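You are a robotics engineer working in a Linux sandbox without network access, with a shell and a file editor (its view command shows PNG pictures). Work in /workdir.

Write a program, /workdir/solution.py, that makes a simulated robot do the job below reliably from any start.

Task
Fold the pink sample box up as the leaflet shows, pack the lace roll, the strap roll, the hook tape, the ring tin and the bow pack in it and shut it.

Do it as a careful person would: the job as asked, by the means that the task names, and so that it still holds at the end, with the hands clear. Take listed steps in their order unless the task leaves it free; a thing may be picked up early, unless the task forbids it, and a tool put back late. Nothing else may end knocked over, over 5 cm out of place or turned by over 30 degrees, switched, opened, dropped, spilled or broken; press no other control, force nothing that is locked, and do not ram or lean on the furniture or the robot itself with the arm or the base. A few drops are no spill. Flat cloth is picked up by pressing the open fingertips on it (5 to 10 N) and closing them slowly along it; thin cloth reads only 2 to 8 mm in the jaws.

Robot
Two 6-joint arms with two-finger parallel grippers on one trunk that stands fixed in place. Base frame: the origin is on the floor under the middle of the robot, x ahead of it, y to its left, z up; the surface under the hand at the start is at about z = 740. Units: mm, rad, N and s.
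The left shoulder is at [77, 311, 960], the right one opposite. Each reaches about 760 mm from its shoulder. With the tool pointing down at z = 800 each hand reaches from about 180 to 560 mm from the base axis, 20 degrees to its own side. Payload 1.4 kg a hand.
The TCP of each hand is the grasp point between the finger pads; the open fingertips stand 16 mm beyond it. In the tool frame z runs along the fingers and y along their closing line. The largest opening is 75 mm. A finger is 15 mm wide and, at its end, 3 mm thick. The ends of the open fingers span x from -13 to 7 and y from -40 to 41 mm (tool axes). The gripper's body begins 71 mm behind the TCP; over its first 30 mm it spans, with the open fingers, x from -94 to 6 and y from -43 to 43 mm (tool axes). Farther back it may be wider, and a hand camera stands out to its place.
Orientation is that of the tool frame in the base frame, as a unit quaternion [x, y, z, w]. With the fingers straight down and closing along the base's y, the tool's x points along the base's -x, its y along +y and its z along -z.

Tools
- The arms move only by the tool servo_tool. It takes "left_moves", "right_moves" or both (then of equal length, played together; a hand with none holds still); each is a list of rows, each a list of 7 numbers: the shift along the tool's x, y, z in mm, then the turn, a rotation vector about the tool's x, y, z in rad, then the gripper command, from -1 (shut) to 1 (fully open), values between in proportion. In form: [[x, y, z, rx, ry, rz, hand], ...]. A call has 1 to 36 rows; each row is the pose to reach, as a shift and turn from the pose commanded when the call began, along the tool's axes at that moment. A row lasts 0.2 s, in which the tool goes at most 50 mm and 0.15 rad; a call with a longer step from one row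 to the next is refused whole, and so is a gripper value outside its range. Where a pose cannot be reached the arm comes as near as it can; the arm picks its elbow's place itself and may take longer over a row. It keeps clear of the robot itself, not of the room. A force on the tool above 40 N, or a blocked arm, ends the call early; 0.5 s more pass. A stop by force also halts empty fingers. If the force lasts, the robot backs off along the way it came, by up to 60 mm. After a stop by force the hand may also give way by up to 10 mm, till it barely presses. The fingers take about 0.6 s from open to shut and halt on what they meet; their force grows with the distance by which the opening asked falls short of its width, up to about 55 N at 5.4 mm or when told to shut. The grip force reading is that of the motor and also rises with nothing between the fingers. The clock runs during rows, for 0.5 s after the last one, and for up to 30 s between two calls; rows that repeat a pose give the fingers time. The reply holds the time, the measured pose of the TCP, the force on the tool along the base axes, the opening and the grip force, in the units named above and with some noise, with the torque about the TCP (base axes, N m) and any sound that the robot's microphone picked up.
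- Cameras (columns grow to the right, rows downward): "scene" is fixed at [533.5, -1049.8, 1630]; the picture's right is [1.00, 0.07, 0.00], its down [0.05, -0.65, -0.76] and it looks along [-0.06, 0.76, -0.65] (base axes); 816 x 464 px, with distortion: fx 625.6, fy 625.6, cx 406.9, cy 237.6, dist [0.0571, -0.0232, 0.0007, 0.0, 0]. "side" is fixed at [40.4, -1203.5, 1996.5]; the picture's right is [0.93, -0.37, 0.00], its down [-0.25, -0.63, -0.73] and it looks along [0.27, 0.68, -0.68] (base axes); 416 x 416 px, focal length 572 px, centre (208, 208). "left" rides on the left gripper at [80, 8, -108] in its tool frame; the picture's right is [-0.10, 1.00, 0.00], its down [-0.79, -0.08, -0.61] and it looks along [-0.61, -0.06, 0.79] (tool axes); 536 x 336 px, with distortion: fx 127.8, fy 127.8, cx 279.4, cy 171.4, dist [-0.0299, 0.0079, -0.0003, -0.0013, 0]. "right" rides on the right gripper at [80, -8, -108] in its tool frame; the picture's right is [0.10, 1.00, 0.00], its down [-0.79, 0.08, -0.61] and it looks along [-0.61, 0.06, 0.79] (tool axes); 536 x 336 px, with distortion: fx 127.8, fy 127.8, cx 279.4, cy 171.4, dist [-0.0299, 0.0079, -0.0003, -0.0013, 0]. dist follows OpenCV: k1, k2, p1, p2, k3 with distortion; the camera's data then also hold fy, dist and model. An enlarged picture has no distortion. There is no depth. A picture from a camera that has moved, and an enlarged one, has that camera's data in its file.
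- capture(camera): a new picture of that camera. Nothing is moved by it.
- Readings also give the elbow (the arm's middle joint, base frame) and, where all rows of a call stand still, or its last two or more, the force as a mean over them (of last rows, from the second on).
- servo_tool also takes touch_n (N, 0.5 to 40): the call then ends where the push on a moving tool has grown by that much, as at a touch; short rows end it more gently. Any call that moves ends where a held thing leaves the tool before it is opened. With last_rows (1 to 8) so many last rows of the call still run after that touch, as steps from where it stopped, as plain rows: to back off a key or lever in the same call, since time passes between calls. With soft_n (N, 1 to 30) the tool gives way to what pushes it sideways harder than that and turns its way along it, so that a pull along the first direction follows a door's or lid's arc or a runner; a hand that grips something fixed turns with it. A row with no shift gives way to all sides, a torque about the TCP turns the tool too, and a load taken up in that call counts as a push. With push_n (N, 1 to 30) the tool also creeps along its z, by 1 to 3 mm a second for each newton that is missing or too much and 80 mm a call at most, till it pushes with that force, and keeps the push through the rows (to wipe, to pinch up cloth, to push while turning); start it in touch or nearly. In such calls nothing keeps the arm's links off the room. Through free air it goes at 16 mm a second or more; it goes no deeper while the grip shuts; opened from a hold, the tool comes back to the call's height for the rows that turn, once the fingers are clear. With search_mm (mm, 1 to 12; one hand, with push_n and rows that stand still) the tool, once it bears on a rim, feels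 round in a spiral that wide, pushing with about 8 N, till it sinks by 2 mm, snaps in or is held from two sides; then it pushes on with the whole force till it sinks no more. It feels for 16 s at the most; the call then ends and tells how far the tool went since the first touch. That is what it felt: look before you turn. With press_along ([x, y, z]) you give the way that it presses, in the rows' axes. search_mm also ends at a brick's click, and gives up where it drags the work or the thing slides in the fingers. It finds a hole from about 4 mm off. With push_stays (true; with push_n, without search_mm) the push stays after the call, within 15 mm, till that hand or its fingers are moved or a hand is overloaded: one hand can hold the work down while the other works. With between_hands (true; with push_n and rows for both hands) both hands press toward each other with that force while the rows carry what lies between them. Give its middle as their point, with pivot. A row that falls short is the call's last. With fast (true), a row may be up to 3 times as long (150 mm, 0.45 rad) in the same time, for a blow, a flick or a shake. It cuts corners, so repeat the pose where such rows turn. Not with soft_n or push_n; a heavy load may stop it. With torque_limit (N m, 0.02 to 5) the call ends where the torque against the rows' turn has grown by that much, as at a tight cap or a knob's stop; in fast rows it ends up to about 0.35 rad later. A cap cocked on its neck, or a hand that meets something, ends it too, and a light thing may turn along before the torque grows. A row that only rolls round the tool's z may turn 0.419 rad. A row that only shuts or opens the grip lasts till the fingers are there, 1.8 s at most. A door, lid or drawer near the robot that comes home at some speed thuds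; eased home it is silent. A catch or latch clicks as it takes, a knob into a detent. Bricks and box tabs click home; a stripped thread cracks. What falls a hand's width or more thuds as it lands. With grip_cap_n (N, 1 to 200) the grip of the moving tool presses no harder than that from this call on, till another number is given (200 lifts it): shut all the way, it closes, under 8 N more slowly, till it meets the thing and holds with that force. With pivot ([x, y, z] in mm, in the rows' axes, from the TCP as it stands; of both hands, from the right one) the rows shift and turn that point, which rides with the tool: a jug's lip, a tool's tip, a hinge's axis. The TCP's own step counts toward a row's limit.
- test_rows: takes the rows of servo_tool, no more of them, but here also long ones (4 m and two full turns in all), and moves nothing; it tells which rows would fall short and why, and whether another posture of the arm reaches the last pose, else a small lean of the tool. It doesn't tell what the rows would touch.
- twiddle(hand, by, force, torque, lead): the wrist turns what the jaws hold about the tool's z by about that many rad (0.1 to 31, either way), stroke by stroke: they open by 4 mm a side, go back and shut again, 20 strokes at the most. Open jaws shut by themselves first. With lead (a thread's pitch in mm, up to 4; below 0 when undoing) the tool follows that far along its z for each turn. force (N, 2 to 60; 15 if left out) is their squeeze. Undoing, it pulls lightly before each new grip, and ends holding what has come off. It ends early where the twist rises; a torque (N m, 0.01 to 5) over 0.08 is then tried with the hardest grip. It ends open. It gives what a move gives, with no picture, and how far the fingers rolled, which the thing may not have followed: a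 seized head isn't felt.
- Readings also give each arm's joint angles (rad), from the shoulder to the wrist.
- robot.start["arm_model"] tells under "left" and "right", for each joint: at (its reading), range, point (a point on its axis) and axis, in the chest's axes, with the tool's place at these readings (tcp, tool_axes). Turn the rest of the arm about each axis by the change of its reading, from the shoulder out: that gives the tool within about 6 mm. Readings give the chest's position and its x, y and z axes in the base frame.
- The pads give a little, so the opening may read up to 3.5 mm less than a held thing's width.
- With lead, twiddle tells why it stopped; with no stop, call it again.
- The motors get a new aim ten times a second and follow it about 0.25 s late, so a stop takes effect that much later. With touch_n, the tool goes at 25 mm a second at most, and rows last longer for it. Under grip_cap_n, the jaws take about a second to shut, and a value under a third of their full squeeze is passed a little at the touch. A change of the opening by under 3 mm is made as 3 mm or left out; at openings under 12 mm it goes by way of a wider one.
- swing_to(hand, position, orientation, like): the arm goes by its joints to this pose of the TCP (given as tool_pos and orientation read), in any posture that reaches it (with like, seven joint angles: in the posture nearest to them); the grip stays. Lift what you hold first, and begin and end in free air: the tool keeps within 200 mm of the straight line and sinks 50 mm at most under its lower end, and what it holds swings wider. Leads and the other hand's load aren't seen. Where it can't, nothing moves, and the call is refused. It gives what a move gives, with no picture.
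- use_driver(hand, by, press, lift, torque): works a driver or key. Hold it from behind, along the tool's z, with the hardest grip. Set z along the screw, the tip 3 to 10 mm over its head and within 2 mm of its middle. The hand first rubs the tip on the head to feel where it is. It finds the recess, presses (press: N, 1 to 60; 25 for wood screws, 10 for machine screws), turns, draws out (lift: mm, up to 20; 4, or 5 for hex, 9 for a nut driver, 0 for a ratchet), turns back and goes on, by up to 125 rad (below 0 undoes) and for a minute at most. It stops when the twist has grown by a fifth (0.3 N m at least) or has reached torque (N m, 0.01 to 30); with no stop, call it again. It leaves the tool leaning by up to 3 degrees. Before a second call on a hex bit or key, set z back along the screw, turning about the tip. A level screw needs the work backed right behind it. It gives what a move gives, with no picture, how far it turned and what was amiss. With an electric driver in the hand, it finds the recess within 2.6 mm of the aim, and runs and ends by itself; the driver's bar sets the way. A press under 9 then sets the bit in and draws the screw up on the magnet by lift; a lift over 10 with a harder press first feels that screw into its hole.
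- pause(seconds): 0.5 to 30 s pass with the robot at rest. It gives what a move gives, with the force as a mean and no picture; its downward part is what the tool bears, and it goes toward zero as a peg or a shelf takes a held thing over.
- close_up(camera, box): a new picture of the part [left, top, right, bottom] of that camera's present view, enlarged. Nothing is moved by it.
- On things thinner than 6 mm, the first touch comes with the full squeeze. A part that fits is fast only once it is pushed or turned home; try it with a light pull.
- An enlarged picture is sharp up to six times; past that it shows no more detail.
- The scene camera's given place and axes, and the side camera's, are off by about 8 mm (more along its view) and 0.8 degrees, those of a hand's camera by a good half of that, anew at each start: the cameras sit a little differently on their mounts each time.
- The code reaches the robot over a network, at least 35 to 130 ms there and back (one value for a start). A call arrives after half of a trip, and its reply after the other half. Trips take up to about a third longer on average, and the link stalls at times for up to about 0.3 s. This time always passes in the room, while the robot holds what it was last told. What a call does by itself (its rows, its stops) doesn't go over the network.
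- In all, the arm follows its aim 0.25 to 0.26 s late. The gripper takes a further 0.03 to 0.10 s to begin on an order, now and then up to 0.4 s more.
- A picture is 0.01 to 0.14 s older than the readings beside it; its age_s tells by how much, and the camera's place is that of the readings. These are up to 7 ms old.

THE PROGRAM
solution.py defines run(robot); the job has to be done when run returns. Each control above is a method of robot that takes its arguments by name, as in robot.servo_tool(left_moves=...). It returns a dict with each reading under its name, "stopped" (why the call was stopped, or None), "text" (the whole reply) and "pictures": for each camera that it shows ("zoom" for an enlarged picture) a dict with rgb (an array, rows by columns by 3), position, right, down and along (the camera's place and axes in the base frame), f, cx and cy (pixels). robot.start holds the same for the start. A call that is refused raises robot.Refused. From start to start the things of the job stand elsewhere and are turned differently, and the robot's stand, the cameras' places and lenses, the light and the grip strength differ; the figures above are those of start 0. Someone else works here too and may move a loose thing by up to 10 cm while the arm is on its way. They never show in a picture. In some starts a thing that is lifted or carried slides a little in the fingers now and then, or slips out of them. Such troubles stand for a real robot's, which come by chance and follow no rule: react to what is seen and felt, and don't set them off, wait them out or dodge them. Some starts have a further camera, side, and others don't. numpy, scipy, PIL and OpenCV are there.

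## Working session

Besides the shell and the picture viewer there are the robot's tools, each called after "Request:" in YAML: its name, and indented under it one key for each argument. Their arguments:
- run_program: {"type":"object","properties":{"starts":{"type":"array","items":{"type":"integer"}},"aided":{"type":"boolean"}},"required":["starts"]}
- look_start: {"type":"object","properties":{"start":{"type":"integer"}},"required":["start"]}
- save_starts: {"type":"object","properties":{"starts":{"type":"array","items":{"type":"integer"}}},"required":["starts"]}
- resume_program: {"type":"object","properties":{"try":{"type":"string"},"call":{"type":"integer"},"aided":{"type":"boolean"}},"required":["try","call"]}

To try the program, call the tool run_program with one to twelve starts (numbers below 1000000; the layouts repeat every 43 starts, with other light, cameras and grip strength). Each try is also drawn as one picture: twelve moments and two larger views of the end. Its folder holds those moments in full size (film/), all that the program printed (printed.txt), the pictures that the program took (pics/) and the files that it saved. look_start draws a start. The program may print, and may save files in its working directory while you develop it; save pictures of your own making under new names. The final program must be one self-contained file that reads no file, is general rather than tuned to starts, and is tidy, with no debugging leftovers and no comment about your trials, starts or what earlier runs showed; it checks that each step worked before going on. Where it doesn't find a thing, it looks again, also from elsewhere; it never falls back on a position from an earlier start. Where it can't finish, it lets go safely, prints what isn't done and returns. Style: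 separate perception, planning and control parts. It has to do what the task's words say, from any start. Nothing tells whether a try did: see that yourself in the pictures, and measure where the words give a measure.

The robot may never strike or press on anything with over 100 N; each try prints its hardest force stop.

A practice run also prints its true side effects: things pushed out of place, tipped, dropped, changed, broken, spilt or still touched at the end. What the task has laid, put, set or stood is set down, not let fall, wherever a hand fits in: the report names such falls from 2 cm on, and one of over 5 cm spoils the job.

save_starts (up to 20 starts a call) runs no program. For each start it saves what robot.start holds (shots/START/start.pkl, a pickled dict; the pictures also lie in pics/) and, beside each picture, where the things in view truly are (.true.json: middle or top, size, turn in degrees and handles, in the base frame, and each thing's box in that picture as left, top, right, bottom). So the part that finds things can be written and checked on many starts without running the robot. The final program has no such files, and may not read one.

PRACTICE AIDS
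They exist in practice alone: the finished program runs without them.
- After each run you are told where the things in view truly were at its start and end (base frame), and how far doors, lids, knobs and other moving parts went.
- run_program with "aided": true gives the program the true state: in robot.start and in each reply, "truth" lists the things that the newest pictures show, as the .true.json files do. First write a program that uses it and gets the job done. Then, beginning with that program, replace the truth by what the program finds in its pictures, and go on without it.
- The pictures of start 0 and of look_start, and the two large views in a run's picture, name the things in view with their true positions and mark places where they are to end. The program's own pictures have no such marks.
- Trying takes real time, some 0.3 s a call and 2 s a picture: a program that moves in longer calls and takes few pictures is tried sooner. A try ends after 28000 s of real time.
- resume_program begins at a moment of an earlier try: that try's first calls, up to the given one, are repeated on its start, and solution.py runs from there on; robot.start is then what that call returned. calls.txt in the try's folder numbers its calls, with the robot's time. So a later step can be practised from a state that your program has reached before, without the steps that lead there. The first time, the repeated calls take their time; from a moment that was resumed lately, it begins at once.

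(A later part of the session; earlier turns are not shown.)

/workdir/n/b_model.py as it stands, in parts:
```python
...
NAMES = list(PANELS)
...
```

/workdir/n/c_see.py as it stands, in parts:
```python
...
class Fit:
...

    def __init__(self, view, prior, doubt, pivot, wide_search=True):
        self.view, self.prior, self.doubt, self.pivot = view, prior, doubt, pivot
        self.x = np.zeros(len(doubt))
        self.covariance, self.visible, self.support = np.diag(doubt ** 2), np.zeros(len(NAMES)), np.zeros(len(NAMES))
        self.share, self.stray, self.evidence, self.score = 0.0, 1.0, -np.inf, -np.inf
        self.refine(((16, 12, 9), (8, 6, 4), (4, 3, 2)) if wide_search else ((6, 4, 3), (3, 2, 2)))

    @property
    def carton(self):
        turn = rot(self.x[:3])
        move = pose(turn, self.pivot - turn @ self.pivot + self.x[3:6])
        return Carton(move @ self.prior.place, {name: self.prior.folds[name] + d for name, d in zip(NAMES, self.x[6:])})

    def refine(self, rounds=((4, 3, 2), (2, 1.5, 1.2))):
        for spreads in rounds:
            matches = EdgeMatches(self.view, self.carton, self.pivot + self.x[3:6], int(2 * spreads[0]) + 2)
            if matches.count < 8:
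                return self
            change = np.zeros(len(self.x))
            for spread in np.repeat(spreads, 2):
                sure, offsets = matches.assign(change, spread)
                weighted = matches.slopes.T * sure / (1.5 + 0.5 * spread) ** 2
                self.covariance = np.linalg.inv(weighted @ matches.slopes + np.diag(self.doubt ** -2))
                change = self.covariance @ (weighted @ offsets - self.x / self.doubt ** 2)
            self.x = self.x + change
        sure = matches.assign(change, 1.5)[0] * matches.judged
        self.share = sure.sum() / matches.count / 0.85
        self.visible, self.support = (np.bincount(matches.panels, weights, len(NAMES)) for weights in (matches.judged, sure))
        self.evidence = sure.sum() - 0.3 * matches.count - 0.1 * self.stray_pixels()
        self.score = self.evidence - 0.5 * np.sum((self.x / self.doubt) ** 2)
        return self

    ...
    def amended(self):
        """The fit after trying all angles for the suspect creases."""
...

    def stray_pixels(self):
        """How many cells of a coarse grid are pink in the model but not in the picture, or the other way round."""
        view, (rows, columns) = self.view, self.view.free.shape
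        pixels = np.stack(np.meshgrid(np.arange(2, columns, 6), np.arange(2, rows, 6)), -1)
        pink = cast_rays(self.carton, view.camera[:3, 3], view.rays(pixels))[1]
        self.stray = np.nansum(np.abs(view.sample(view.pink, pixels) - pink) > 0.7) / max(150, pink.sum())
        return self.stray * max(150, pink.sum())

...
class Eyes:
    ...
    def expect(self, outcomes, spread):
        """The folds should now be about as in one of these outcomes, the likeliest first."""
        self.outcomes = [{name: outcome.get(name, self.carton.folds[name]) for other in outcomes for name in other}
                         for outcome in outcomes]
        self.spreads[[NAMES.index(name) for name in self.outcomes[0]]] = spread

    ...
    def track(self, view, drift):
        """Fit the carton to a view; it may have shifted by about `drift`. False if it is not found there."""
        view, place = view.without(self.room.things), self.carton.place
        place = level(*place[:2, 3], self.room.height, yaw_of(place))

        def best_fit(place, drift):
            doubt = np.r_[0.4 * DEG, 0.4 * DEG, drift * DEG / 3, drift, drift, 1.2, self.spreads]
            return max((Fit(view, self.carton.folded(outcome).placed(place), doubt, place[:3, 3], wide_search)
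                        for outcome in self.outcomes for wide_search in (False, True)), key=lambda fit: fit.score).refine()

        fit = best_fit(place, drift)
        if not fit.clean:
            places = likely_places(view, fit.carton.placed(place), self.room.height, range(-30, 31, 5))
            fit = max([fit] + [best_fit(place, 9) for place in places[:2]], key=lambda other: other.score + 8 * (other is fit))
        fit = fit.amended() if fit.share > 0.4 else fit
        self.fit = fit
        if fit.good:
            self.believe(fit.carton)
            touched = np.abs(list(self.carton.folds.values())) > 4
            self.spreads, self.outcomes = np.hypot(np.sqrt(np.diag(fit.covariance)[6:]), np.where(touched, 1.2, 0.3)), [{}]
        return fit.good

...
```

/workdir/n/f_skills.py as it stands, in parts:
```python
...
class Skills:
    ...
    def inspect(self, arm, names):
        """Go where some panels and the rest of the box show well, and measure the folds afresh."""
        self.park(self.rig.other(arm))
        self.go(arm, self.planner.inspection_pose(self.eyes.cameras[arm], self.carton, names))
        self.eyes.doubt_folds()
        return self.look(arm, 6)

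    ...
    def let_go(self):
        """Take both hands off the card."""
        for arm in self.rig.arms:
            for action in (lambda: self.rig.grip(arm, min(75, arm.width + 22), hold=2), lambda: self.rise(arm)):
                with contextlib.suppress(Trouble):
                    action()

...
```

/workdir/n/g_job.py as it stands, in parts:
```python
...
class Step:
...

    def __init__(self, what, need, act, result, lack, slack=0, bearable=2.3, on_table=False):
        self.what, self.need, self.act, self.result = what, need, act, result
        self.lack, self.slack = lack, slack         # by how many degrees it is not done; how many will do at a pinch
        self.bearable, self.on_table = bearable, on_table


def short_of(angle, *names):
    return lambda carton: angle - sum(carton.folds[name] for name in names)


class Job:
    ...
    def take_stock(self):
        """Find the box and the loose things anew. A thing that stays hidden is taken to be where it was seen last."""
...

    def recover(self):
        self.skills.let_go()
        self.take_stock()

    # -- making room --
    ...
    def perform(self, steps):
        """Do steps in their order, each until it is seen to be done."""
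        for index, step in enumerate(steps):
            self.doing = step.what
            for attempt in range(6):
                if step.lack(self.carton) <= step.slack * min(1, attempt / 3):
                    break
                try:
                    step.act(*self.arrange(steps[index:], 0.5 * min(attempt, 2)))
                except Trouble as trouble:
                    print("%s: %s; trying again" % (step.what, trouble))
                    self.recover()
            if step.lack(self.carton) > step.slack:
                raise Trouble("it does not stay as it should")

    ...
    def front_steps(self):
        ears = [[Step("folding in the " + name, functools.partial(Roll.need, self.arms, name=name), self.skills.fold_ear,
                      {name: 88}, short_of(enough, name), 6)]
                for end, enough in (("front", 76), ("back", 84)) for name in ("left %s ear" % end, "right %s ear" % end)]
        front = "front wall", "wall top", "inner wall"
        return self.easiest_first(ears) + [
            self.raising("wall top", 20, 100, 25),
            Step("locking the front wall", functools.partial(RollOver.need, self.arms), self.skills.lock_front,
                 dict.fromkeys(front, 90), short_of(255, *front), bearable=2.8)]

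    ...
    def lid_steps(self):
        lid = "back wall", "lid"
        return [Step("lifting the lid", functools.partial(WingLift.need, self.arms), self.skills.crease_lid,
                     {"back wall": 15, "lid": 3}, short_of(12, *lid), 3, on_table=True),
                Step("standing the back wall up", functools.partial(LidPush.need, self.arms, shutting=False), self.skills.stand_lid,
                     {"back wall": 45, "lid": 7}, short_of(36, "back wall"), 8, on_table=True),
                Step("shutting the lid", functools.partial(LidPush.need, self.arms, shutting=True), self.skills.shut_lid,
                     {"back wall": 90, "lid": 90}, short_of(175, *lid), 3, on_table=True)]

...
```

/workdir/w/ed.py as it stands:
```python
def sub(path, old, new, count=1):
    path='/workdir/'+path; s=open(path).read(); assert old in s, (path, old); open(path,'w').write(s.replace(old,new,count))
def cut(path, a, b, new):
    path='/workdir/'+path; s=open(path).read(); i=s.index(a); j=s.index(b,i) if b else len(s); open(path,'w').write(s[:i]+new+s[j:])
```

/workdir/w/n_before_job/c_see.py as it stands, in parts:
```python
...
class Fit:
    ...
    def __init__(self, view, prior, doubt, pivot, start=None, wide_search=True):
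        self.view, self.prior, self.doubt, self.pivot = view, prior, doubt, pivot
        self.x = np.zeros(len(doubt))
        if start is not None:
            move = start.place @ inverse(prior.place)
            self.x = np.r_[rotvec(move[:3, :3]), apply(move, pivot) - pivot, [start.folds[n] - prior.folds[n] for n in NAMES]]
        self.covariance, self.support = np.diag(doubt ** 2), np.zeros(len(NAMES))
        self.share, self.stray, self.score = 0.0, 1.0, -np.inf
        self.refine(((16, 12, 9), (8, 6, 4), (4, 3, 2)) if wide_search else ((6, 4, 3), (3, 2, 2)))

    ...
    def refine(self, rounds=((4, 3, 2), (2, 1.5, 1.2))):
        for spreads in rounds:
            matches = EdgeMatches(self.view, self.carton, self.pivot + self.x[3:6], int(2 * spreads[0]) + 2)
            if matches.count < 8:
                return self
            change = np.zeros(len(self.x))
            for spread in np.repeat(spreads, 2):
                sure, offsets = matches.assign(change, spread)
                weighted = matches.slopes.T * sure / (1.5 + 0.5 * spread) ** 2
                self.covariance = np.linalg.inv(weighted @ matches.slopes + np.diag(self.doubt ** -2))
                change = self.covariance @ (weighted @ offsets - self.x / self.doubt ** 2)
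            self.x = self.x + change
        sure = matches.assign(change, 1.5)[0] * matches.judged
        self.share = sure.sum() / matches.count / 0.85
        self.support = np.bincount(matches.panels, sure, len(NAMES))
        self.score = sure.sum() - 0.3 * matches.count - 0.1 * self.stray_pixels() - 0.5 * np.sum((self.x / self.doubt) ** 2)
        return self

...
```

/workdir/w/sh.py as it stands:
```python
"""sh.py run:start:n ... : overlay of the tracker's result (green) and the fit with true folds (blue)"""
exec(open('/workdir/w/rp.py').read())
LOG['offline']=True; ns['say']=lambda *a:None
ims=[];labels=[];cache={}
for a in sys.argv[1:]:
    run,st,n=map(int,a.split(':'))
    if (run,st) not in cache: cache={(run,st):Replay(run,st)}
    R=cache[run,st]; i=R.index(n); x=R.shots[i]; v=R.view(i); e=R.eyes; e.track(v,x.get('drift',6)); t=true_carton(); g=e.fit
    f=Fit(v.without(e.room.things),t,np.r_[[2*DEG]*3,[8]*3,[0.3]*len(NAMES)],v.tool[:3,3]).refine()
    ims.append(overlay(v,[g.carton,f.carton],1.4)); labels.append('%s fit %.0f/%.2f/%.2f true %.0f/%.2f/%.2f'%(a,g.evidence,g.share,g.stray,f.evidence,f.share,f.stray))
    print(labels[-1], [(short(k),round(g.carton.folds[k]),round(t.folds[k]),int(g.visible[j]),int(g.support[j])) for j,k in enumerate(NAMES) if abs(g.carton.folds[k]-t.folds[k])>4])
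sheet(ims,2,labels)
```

View /workdir/w/m.png

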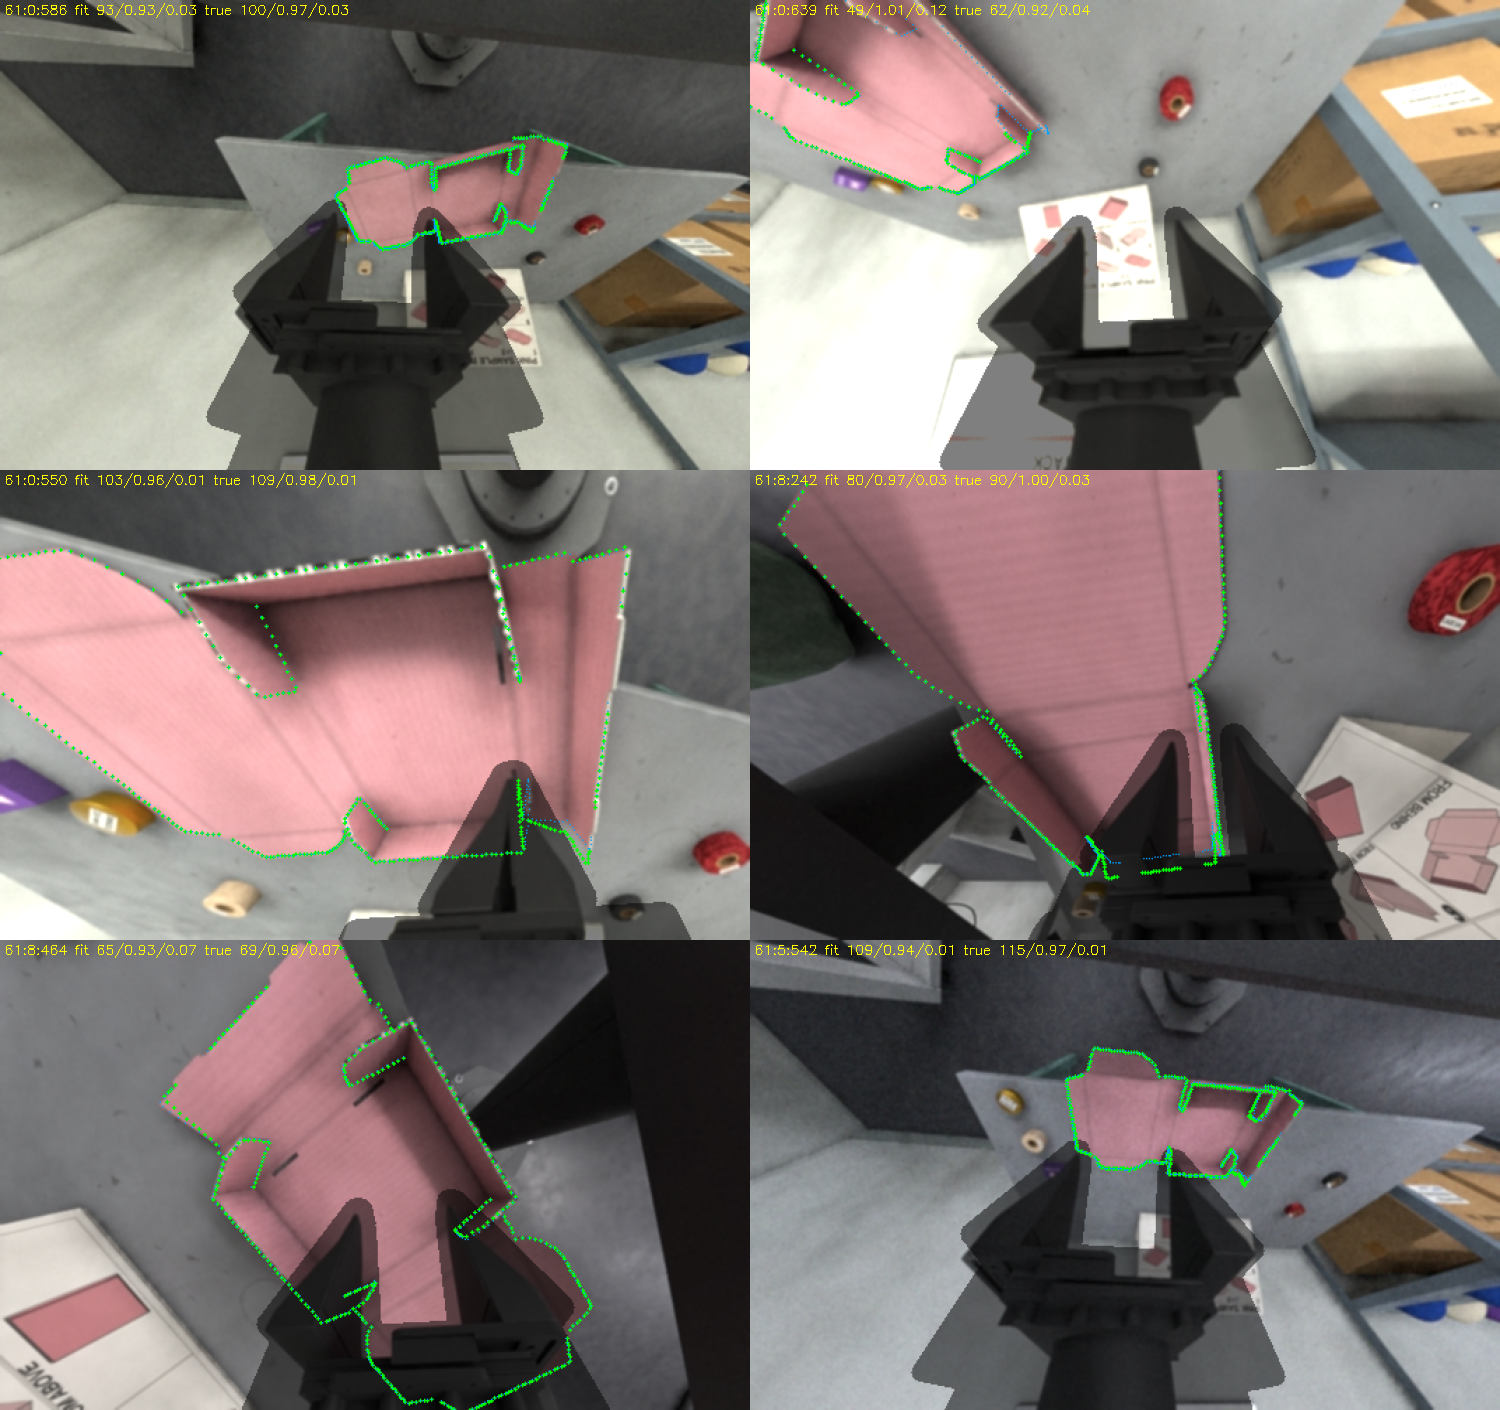

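```bash
cd /workdir; python3 - <<'EOF'
import sys; sys.path.insert(0,'w')
from ed import *
cut('n/c_see.py','    @property\n    def suspects','    def stray_pixels','')
sub('n/c_see.py','''        fit = fit.amended() if fit.share > 0.4 else fit
''','')
sub('n/c_see.py','''        self.covariance, self.visible, self.support = np.diag(doubt ** 2), np.zeros(len(NAMES)), np.zeros(len(NAMES))
        self.share, self.stray, self.evidence, self.score = 0.0, 1.0, -np.inf, -np.inf
''','''        self.covariance, self.support = np.diag(doubt ** 2), np.zeros(len(NAMES))
        self.share, self.stray, self.score = 0.0, 1.0, -np.inf
''')
sub('n/c_see.py','''        self.visible, self.support = (np.bincount(matches.panels, weights, len(NAMES)) for weights in (matches.judged, sure))
        self.evidence = sure.sum() - 0.3 * matches.count - 0.1 * self.stray_pixels()
        self.score = self.evidence - 0.5 * np.sum((self.x / self.doubt) ** 2)
''','''        self.support = np.bincount(matches.panels, sure, len(NAMES))
        self.score = sure.sum() - 0.3 * matches.count - 0.1 * self.stray_pixels() - 0.5 * np.sum((self.x / self.doubt) ** 2)
''')
sub('n/c_see.py','''        """The folds should now be about as in one of these outcomes, the likeliest first."""
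        self.outcomes = [{name: outcome.get(name, self.carton.folds[name]) for other in outcomes for name in other}
                         for outcome in outcomes]
''','''        """The folds should now be about as in one of these outcomes, the likeliest first, or else as they were."""
        self.outcomes = [{name: outcome.get(name, self.carton.folds[name]) for other in outcomes for name in other}
                         for outcome in [*outcomes, {}]]
''')
sub('n/g_job.py','''lack, slack=0, bearable=2.3, on_table=False):
        self.what, self.need, self.act, self.result = what, need, act, result
''','''lack, slack=0, bearable=2.3, on_table=False, mishaps=()):
        self.what, self.need, self.act, self.result = what, need, act, result
        self.outcomes = [result, *mishaps]
''')
sub('n/g_job.py','''    def recover(self):
        self.skills.let_go()
        self.take_stock()
''','''    def recover(self, outcomes=()):
        """Let go, and find out how things stand; the folds may be as in one of some outcomes."""
        self.skills.let_go()
        if any(outcomes):
            self.eyes.expect(self.eyes.outcomes[:-1] + outcomes, 6)
            for arm in self.arms:
                with contextlib.suppress(Trouble):
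                    self.skills.inspect(arm, [name for outcome in outcomes for name in outcome])
        self.take_stock()
''')
sub('n/g_job.py','''(step.what, trouble))
                    self.recover()''','''(step.what, trouble))
                    self.recover(step.outcomes)''')
sub('n/g_job.py','''                 dict.fromkeys(front, 90), short_of(255, *front), bearable=2.8)]''','''                 dict(zip(front, (90, 84, 96))), short_of(255, *front), bearable=2.8,
                 mishaps=[dict(zip(front, folds)) for folds in ((0, 40, 0), (14, 58, 0), (32, 58, 0), (50, 58, 0), (55, 60, 45))])]''')
sub('n/g_job.py','''short_of(175, *lid), 3, on_table=True)]''','''short_of(175, *lid), 3, on_table=True,
                     mishaps=[dict(zip(lid, folds)) for folds in ((90, 75), (52, 52), (52, 30))])]''')
EOF
sed -i 's/g.evidence/g.score/; s/f.evidence/f.score/; s/,int(g.visible\[j\])//' w/sh.py
cat w/mock.py; cut -c1-210 w/mocks/0.txt | sed -n '/crease_lid/,$p' | head -40
```

```text
"""Kinematic mock: eyes are stubbed, folds take the expected result. mock.py start"""
import sys,pickle,json,numpy as np,glob,time
from scipy.spatial.transform import Rotation as Rot
def load(extra=''):
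    ns={}; exec(compile(''.join(open(f).read() for f in sorted(glob.glob('/workdir/n/*.py')))+open('/workdir/w/practice.py').read()+extra,'sol','exec'),ns); ns['LOG']['offline']=True; return ns
def truth(n):
    th={}
    for f in glob.glob('/workdir/shots/%d/pics/*.true.json'%n):
        for t in json.load(open(f))['things']: th[t['name']]=t
    return th
class Mock:
    class Refused(Exception): pass
    def __init__(s,n):
        s.start=pickle.load(open('/workdir/shots/%d/start.pkl'%n,'rb')); s.r={k:v for k,v in s.start.items() if k not in('pictures','arm_model','truth')}; s.r['time_s']=0; s.shut=3
    def servo_tool(s,**k):
        for side in ('left','right'):
            rows=k.get(side+'_moves')
            if not rows: continue
            assert len(rows)<=36; a=np.array([[0]*7]+rows); assert abs(a[:,6]).max()<=1
            assert np.linalg.norm(np.diff(a[:,:3],axis=0),axis=1).max()<=50,'step'
            assert (Rot.from_rotvec(a[:-1,3:6]).inv()*Rot.from_rotvec(a[1:,3:6])).magnitude().max()<=0.15,'turn'
            R=Rot.from_quat(s.r[side+'_orientation']); r=rows[-1]
            s.r[side+'_tool_pos']=list(np.array(s.r[side+'_tool_pos'])+R.apply(r[:3])); R=R*Rot.from_rotvec(r[3:6]); s.r[side+'_orientation']=list(R.as_quat())
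            s.r[side+'_width']=max((r[6]+1)*37.5,s.shut); n=len(rows)
        s.r['time_s']+=0.2*n+0.7
        return dict(s.r,stopped=None,text='time_s')
    def pause(s,seconds): s.r['time_s']+=seconds; return dict(s.r,stopped=None,text='time_s')
def setup(n,ns,edge=None):
    m=Mock(n); job=ns['Job'](m); ns['LOG']['job']=job; th=truth(n); b=th['pink sample box']; level=ns['level']; e=job.eyes
    e.carton=ns['Carton'](level(*b['centre'][:2],740,b['yaw']*np.pi/180))
    for t in job.room.things: t.place=level(*th[t.name]['centre'][:2],740,th[t.name]['yaw']*np.pi/180)
    try: vars(job.room).update(json.load(open('/workdir/w/rooms.json'))[str(n)])
    except Exception: job.room.near_edge=edge or 260; job.room.leaflet_foot=job.room.near_edge+400; job.room.leaflet_span=(-150,250); job.room.ends=(-520,640)
    def look(arm,drift=3):
        e.carton=e.carton.folded(e.outcomes[0]); e.outcomes=[{}]; ns['LOG']['looks']=ns['LOG'].get('looks',0)+1; return e.carton
    job.skills.look=look; job.skills.refind=lambda *a:None; job.take_stock=lambda:None
    old=job.skills.transfer
    def transfer(pick,put):
        m.shut=pick.span; old(pick,put); m.shut=3
    job.skills.transfer=transfer
    old2=job.skills.lock_front
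    def lock(*a):
        m.shut=10; old2(*a); m.shut=3
    job.skills.lock_front=lock
    return m,job
if __name__=='__main__':
    ns=load(); m,job=setup(int(sys.argv[1]),ns); t=time.time()
    job.fold_and_pack(); print('cpu',time.time()-t,'calls',ns['LOG']['n'],'looks',ns['LOG']['looks'])
394/748s >> crease_lid WingLift(r name=right lid wing side=1 lean=-20 along=-20.0 follow=0.5) Hold(l lean=12 spot=(0, 10) turn=90 tilt=0) cost 0.8
414/788s >> stand_lid LidPush(r name=back wall side=-1 lean=0 along=0) Hold(l lean=12 spot=(0, -20) turn=30 tilt=25) cost 1.3
432/829s >> transfer Grasp(l lean=0 turn=0) Grasp(l lean=0 turn=20) cost 0.0
452/862s >> transfer Grasp(l lean=-24 turn=0) Grasp(l lean=-24 turn=0) cost 0.6
470/891s >> transfer Grasp(r lean=-43 turn=120) Grasp(r lean=-43 turn=0) cost 3.1
489/929s >> transfer Grasp(r lean=-24 turn=160) Grasp(r lean=-24 turn=100) cost 1.7
509/968s >> transfer Grasp(r lean=0 turn=180) Grasp(r lean=0 turn=180) cost 0.1
528/1003s >> transfer Grasp(r lean=0 turn=180) Grasp(r lean=0 turn=180) cost 0.0
547/1028s >> transfer Grasp(r lean=0 turn=180) Grasp(r lean=0 turn=180) cost 0.0
566/1053s >> transfer Grasp(r lean=0 turn=180) Grasp(r lean=0 turn=180) cost 0.0
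585/1078s >> transfer Grasp(r lean=0 turn=180) Grasp(r lean=0 turn=180) cost 0.0
604/1103s >> transfer Grasp(r lean=0 turn=180) Grasp(r lean=0 turn=180) cost 0.0
623/1128s >> transfer Grasp(r lean=0 turn=180) Grasp(r lean=0 turn=180) cost 0.0
Traceback (most recent call last):
  File "/workdir/w/mock.py", line 48, in <module>
    job.fold_and_pack(); print('cpu',time.time()-t,'calls',ns['LOG']['n'],'looks',ns['LOG']['looks'])
    ~~~~~~~~~~~~~~~~~^^
  File "sol", line 2426, in fold_and_pack
  File "sol", line 2471, in <lambda>
  File "sol", line 2575, in _
  File "sol", line 2414, in pack
Trouble: it does not get into the box
```

```bash
cd /workdir; ls; wc -l n/*; ls w; ls runs | tail -8
```

```text
n
pics
runs
shots
solution.py
src
start0
w
   121 n/a_geom.py
   269 n/b_model.py
   614 n/c_see.py
   181 n/d_control.py
   383 n/e_moves.py
   286 n/e_plan.py
   400 n/f_skills.py
   262 n/g_job.py
  2516 total
a.png
base.py
blank.png
build.sh
cal0.pkl
cam.py
cam0.py
col.py
draw.py
e1.py
e10.py
e11.py
e12.py
e2.py
e3.py
e4.py
e5.py
e6.py
e7.py
e8.py
e9.py
ed.py
fit0.py
last.sh
leaf.png
lg.py
m.png
m2.png
maps.py
maps2.py
mk.py
mock.py
mock16.txt
mock8.txt
mocks
mont.py
n_before_job
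o1.py
o1.txt
o2.py
o2.txt
o3.py
o4.py
o5.py
o6.py
ov.py
practice.py
prim.py
ref.npy
rooms.json
rp.py
sh.py
snap.py
sol_058.py
src_054
t1.py
t2.py
t3.py
t4.py
t5.py
t6.py
t7.py
t8.py
t9.py
tc.py
tk.py
v.py
verbose.py
x1.py
x2.py
x3.py
y1.py
y2.py
z1.py
z2.py
z3.py
061_start8
062_start0
063_start0
064_start0
065_start8
066_start0
067_start8
068_start8
```

```bash
cd /workdir; cat n/g_job.py
```

```text
# ---------------------------------------------------------------------------
# The job
# ---------------------------------------------------------------------------

SIDES = "left", "right"


class Step:
    """A part of the folding: what it needs of the hands, what they do, and the folds that it should leave."""

    def __init__(self, what, need, act, result, lack, slack=0, bearable=2.3, on_table=False, mishaps=()):
        self.what, self.need, self.act, self.result = what, need, act, result
        self.outcomes = [result, *mishaps]
        self.lack, self.slack = lack, slack         # by how many degrees it is not done; how many will do at a pinch
        self.bearable, self.on_table = bearable, on_table


def short_of(angle, *names):
    return lambda carton: angle - sum(carton.folds[name] for name in names)


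class Job:
    def __init__(self, robot):
        self.rig = Rig(robot)
        self.arms, self.eyes = self.rig.arms, Eyes(self.rig)
        self.room = self.eyes.room
        self.planner = Planner(self.room, self.arms)
        self.skills = Skills(self.rig, self.eyes, self.planner)
        self.doing = "finding the blank and the things"

    @property
    def carton(self):
        return self.eyes.carton

    # -- looking around --

    def overviews(self):
        """Ever longer lists of scans, by both hands and from more and more lookouts."""
        scans = []
        for arm in self.arms:
            self.skills.park(arm)
        for tools in zip(*map(lookouts, self.arms)):
            for arm, tool in zip(self.arms, tools):
                self.skills.go(arm, tool)
                scans.append(self.eyes.scan(arm))
            yield scans

    def survey(self):
        """Find the blank and the room, calibrate both arms on the blank, and find the things."""
        eyes, skills = self.eyes, self.skills
        for scans in self.overviews():
            for scan in scans[-2:]:
                eyes.sight_blank(scan[0].balance())
            views = [view for scan in scans for view in scan[1:]]
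            if len(scans) > 2 and self.carton and eyes.find_room(views):
                break
        else:
            raise Trouble("the blank, the table or the leaflet is not in sight")
        for arm in self.arms:
            skills.park(self.rig.other(arm))
            seen = 0
            for tool in self.planner.sighting_poses(eyes.cameras[arm], self.carton, 11):
                skills.go(arm, tool)
                seen += eyes.sight_blank(eyes.shoot(arm, edge_points(self.carton)))
            if seen < 6:
                raise Trouble("the %s hand's camera does not make out the blank" % arm.side)
        eyes.find_room(views)
        if not eyes.find_things(views):
            self.take_stock()
        for thing in self.room.things:
            if thing.place is None:
                raise Trouble("the %s is not in sight" % thing.name)

    def take_stock(self):
        """Find the box and the loose things anew. A thing that stays hidden is taken to be where it was seen last."""
        eyes, box_found = self.eyes, False
        for thing in self.room.loose_things:
            thing.seen = False
        for scans in self.overviews():
            box_found = any([eyes.track(scan[0], 9) for scan in scans[-2:]]) or box_found
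            views = [view for scan in scans for view in scan[1:]]
            if (eyes.find_things(views, 125) or len(scans) > 4 and eyes.find_things(views)) and box_found:
                return
        if not box_found:
            raise Trouble("the box is not in sight")

    def recover(self, outcomes=()):
        """Let go, and find out how things stand; the folds may be as in one of some outcomes."""
        self.skills.let_go()
        if any(outcomes):
            self.eyes.expect(self.eyes.outcomes[:-1] + outcomes, 6)
            for arm in self.arms:
                with contextlib.suppress(Trouble):
                    self.skills.inspect(arm, [name for outcome in outcomes for name in outcome])
        self.take_stock()

    # -- making room --

    def put_aside(self, thing, sweep):
        for _ in range(3):
            cost, pick, put = self.planner.grasps(self.carton, thing, free_spots(self.planner, thing, sweep))
            if cost >= UNFIT:
                break
            try:
                return self.skills.transfer(pick, put)
            except Trouble:
                self.recover()
        raise Trouble("the %s cannot be put aside" % thing.name)

    def standing_walls(self):
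        return [name for name in ("left side", "right side", "front wall") if self.carton.folds[name] > 60]

    def move_box(self, place):
        """Draw the box to a place, in as many goes as the arms' reach asks for."""
        for _ in range(4):
            if displacement(self.carton.place, place) < 14:
                return
            plans = []
            for share in (1, 0.6, 0.3):
                sweep = self.planner.sweep(self.carton, between(self.carton.place, place, share))[::3]
                need = Clasp.need(self.arms, self.standing_walls(), sweep) if self.standing_walls() else \
                    Need(self.carton, Hold.options(self.arms, [(0, y) for y in (0, 50, 100)], 12, places=[sweep[-1].place]))
                cost, move, _ = self.planner.meet(need)
                plans.append((cost + 3 * (1 - share), move))
            cost, move = min(plans, key=lambda plan: plan[0])
            if cost >= UNFIT:
                raise Trouble("the box cannot be moved")
            (self.skills.draw if self.standing_walls() else self.skills.drag)(move)

    def arrange(self, steps, fussy):
        """The move and the helper for the first of these steps, after moving the box and the things if need be."""
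        step, planner = steps[0], self.planner
        needs = [step.need(self.carton)]
        cost, move, helper = planner.meet(needs[0])
        if cost > step.bearable - fussy or step.on_table and planner.overhang(self.carton.place) > 0:
            carton = self.carton
            for done, later in zip(steps, steps[1:]):
                carton = carton.folded(done.result)
                if later.lack(carton) > 0:
                    needs.append(later.need(carton))
            place, things = planner.best_place(self.carton, needs, step.on_table, bool(self.standing_walls()))
            if place is not None:
                for thing in things:
                    self.put_aside(thing, planner.sweep(self.carton, place))
                self.move_box(place)
                cost, move, helper = planner.meet(step.need(self.carton))
        if cost >= UNFIT:
            raise Trouble("the hands cannot get at it")
        return [move] if helper is None else [move, helper]

    # -- folding --

    def perform(self, steps):
        """Do steps in their order, each until it is seen to be done."""
        for index, step in enumerate(steps):
            self.doing = step.what
            for attempt in range(6):
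                if step.lack(self.carton) <= step.slack * min(1, attempt / 3):
                    break
                try:
                    step.act(*self.arrange(steps[index:], 0.5 * min(attempt, 2)))
                except Trouble as trouble:
                    print("%s: %s; trying again" % (step.what, trouble))
                    self.recover(step.outcomes)
            if step.lack(self.carton) > step.slack:
                raise Trouble("it does not stay as it should")

    def easiest_first(self, chains):
        """Chains of steps whose order is free, joined into one."""
        return sum(sorted(chains, key=lambda chain: self.planner.meet(chain[0].need(self.carton))[0]), [])

    def raising(self, name, enough, peak, result):
        panels = Straddle(None, name, 1, 0, 0).panels
        return Step("bending up the " + name, lambda carton: Straddle.need(self.arms, carton, name),
                    lambda grip: self.skills.raise_panel(grip, enough, peak),
                    {name: result}, short_of(enough, *panels), 3)

    def standing(self, name, wanted):
        return [self.raising(name, 55, 128, 70),
                Step("creasing the " + name, lambda carton: Overfold.need(self.arms, carton, name),
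                     lambda grip: self.skills.crease(grip, wanted), {name: wanted}, short_of(wanted - 2, name), 5)]

    def side_steps(self):
        return self.easiest_first([self.standing(side + " side", 88) for side in SIDES])

    def front_steps(self):
        ears = [[Step("folding in the " + name, functools.partial(Roll.need, self.arms, name=name), self.skills.fold_ear,
                      {name: 88}, short_of(enough, name), 6)]
                for end, enough in (("front", 76), ("back", 84)) for name in ("left %s ear" % end, "right %s ear" % end)]
        front = "front wall", "wall top", "inner wall"
        return self.easiest_first(ears) + [
            self.raising("wall top", 20, 100, 25),
            Step("locking the front wall", functools.partial(RollOver.need, self.arms), self.skills.lock_front,
                 dict(zip(front, (90, 84, 96))), short_of(255, *front), bearable=2.8,
                 mishaps=[dict(zip(front, folds)) for folds in ((0, 40, 0), (14, 58, 0), (32, 58, 0), (50, 58, 0), (55, 60, 45))])]

    def wing_steps(self):
        flap = "lid flap"
        return self.easiest_first([self.standing(side + " lid wing", 89) for side in SIDES]) + [
            self.raising(flap, 56, peak_for(58), 60),
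            Step("easing the lid flap", lambda carton: Clasp.need(self.arms, [flap], [carton, carton.folded({flap: 26})]),
                 self.skills.bend_back, {}, lambda carton: carton.folds[flap] - 67, 8, bearable=4)]

    def lid_steps(self):
        lid = "back wall", "lid"
        return [Step("lifting the lid", functools.partial(WingLift.need, self.arms), self.skills.crease_lid,
                     {"back wall": 15, "lid": 3}, short_of(12, *lid), 3, on_table=True),
                Step("standing the back wall up", functools.partial(LidPush.need, self.arms, shutting=False), self.skills.stand_lid,
                     {"back wall": 45, "lid": 7}, short_of(36, "back wall"), 8, on_table=True),
                Step("shutting the lid", functools.partial(LidPush.need, self.arms, shutting=True), self.skills.shut_lid,
                     {"back wall": 90, "lid": 90}, short_of(175, *lid), 3, on_table=True,
                     mishaps=[dict(zip(lid, folds)) for folds in ((90, 75), (52, 52), (52, 30))])]

    # -- packing --

    def pack(self, thing):
        self.doing = "packing the " + thing.name
        for attempt in range(7):
            if thing.packed:
                return
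            try:
                for anywhere in (False, True):
                    cost, pick, put = self.planner.grasps(self.carton, thing, slots(self.carton, thing, self.room.things, anywhere))
                    if cost < 4:
                        break
                if cost >= (4 if attempt < 2 else UNFIT):
                    self.put_aside(thing, [self.carton] * 2)
                else:
                    self.skills.transfer(pick, put)
                    thing.packed = lies_inside(self.carton, thing)
            except Trouble as trouble:
                print("%s: %s; trying again" % (self.doing, trouble))
                self.recover()
        if not thing.packed:
            raise Trouble("it does not get into the box")

    def run(self):
        self.survey()
        self.fold_and_pack()

    def fold_and_pack(self):
        for steps in (self.side_steps, self.front_steps, self.wing_steps):
            self.perform(steps())
        lift, stand, shut = self.lid_steps()
        self.perform([lift, stand])
        for thing in self.room.things:
            self.pack(thing)
        self.perform([shut])
        for arm in self.arms:
            self.skills.park(arm)


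def run(robot):
    job = Job(robot)
    try:
        job.run()
        print("The box is folded, packed and shut.")
    except (Trouble, robot.Refused) as trouble:
        job.skills.let_go()
        print("Not done: %s and what comes after it (%s)." % (job.doing, trouble))
```

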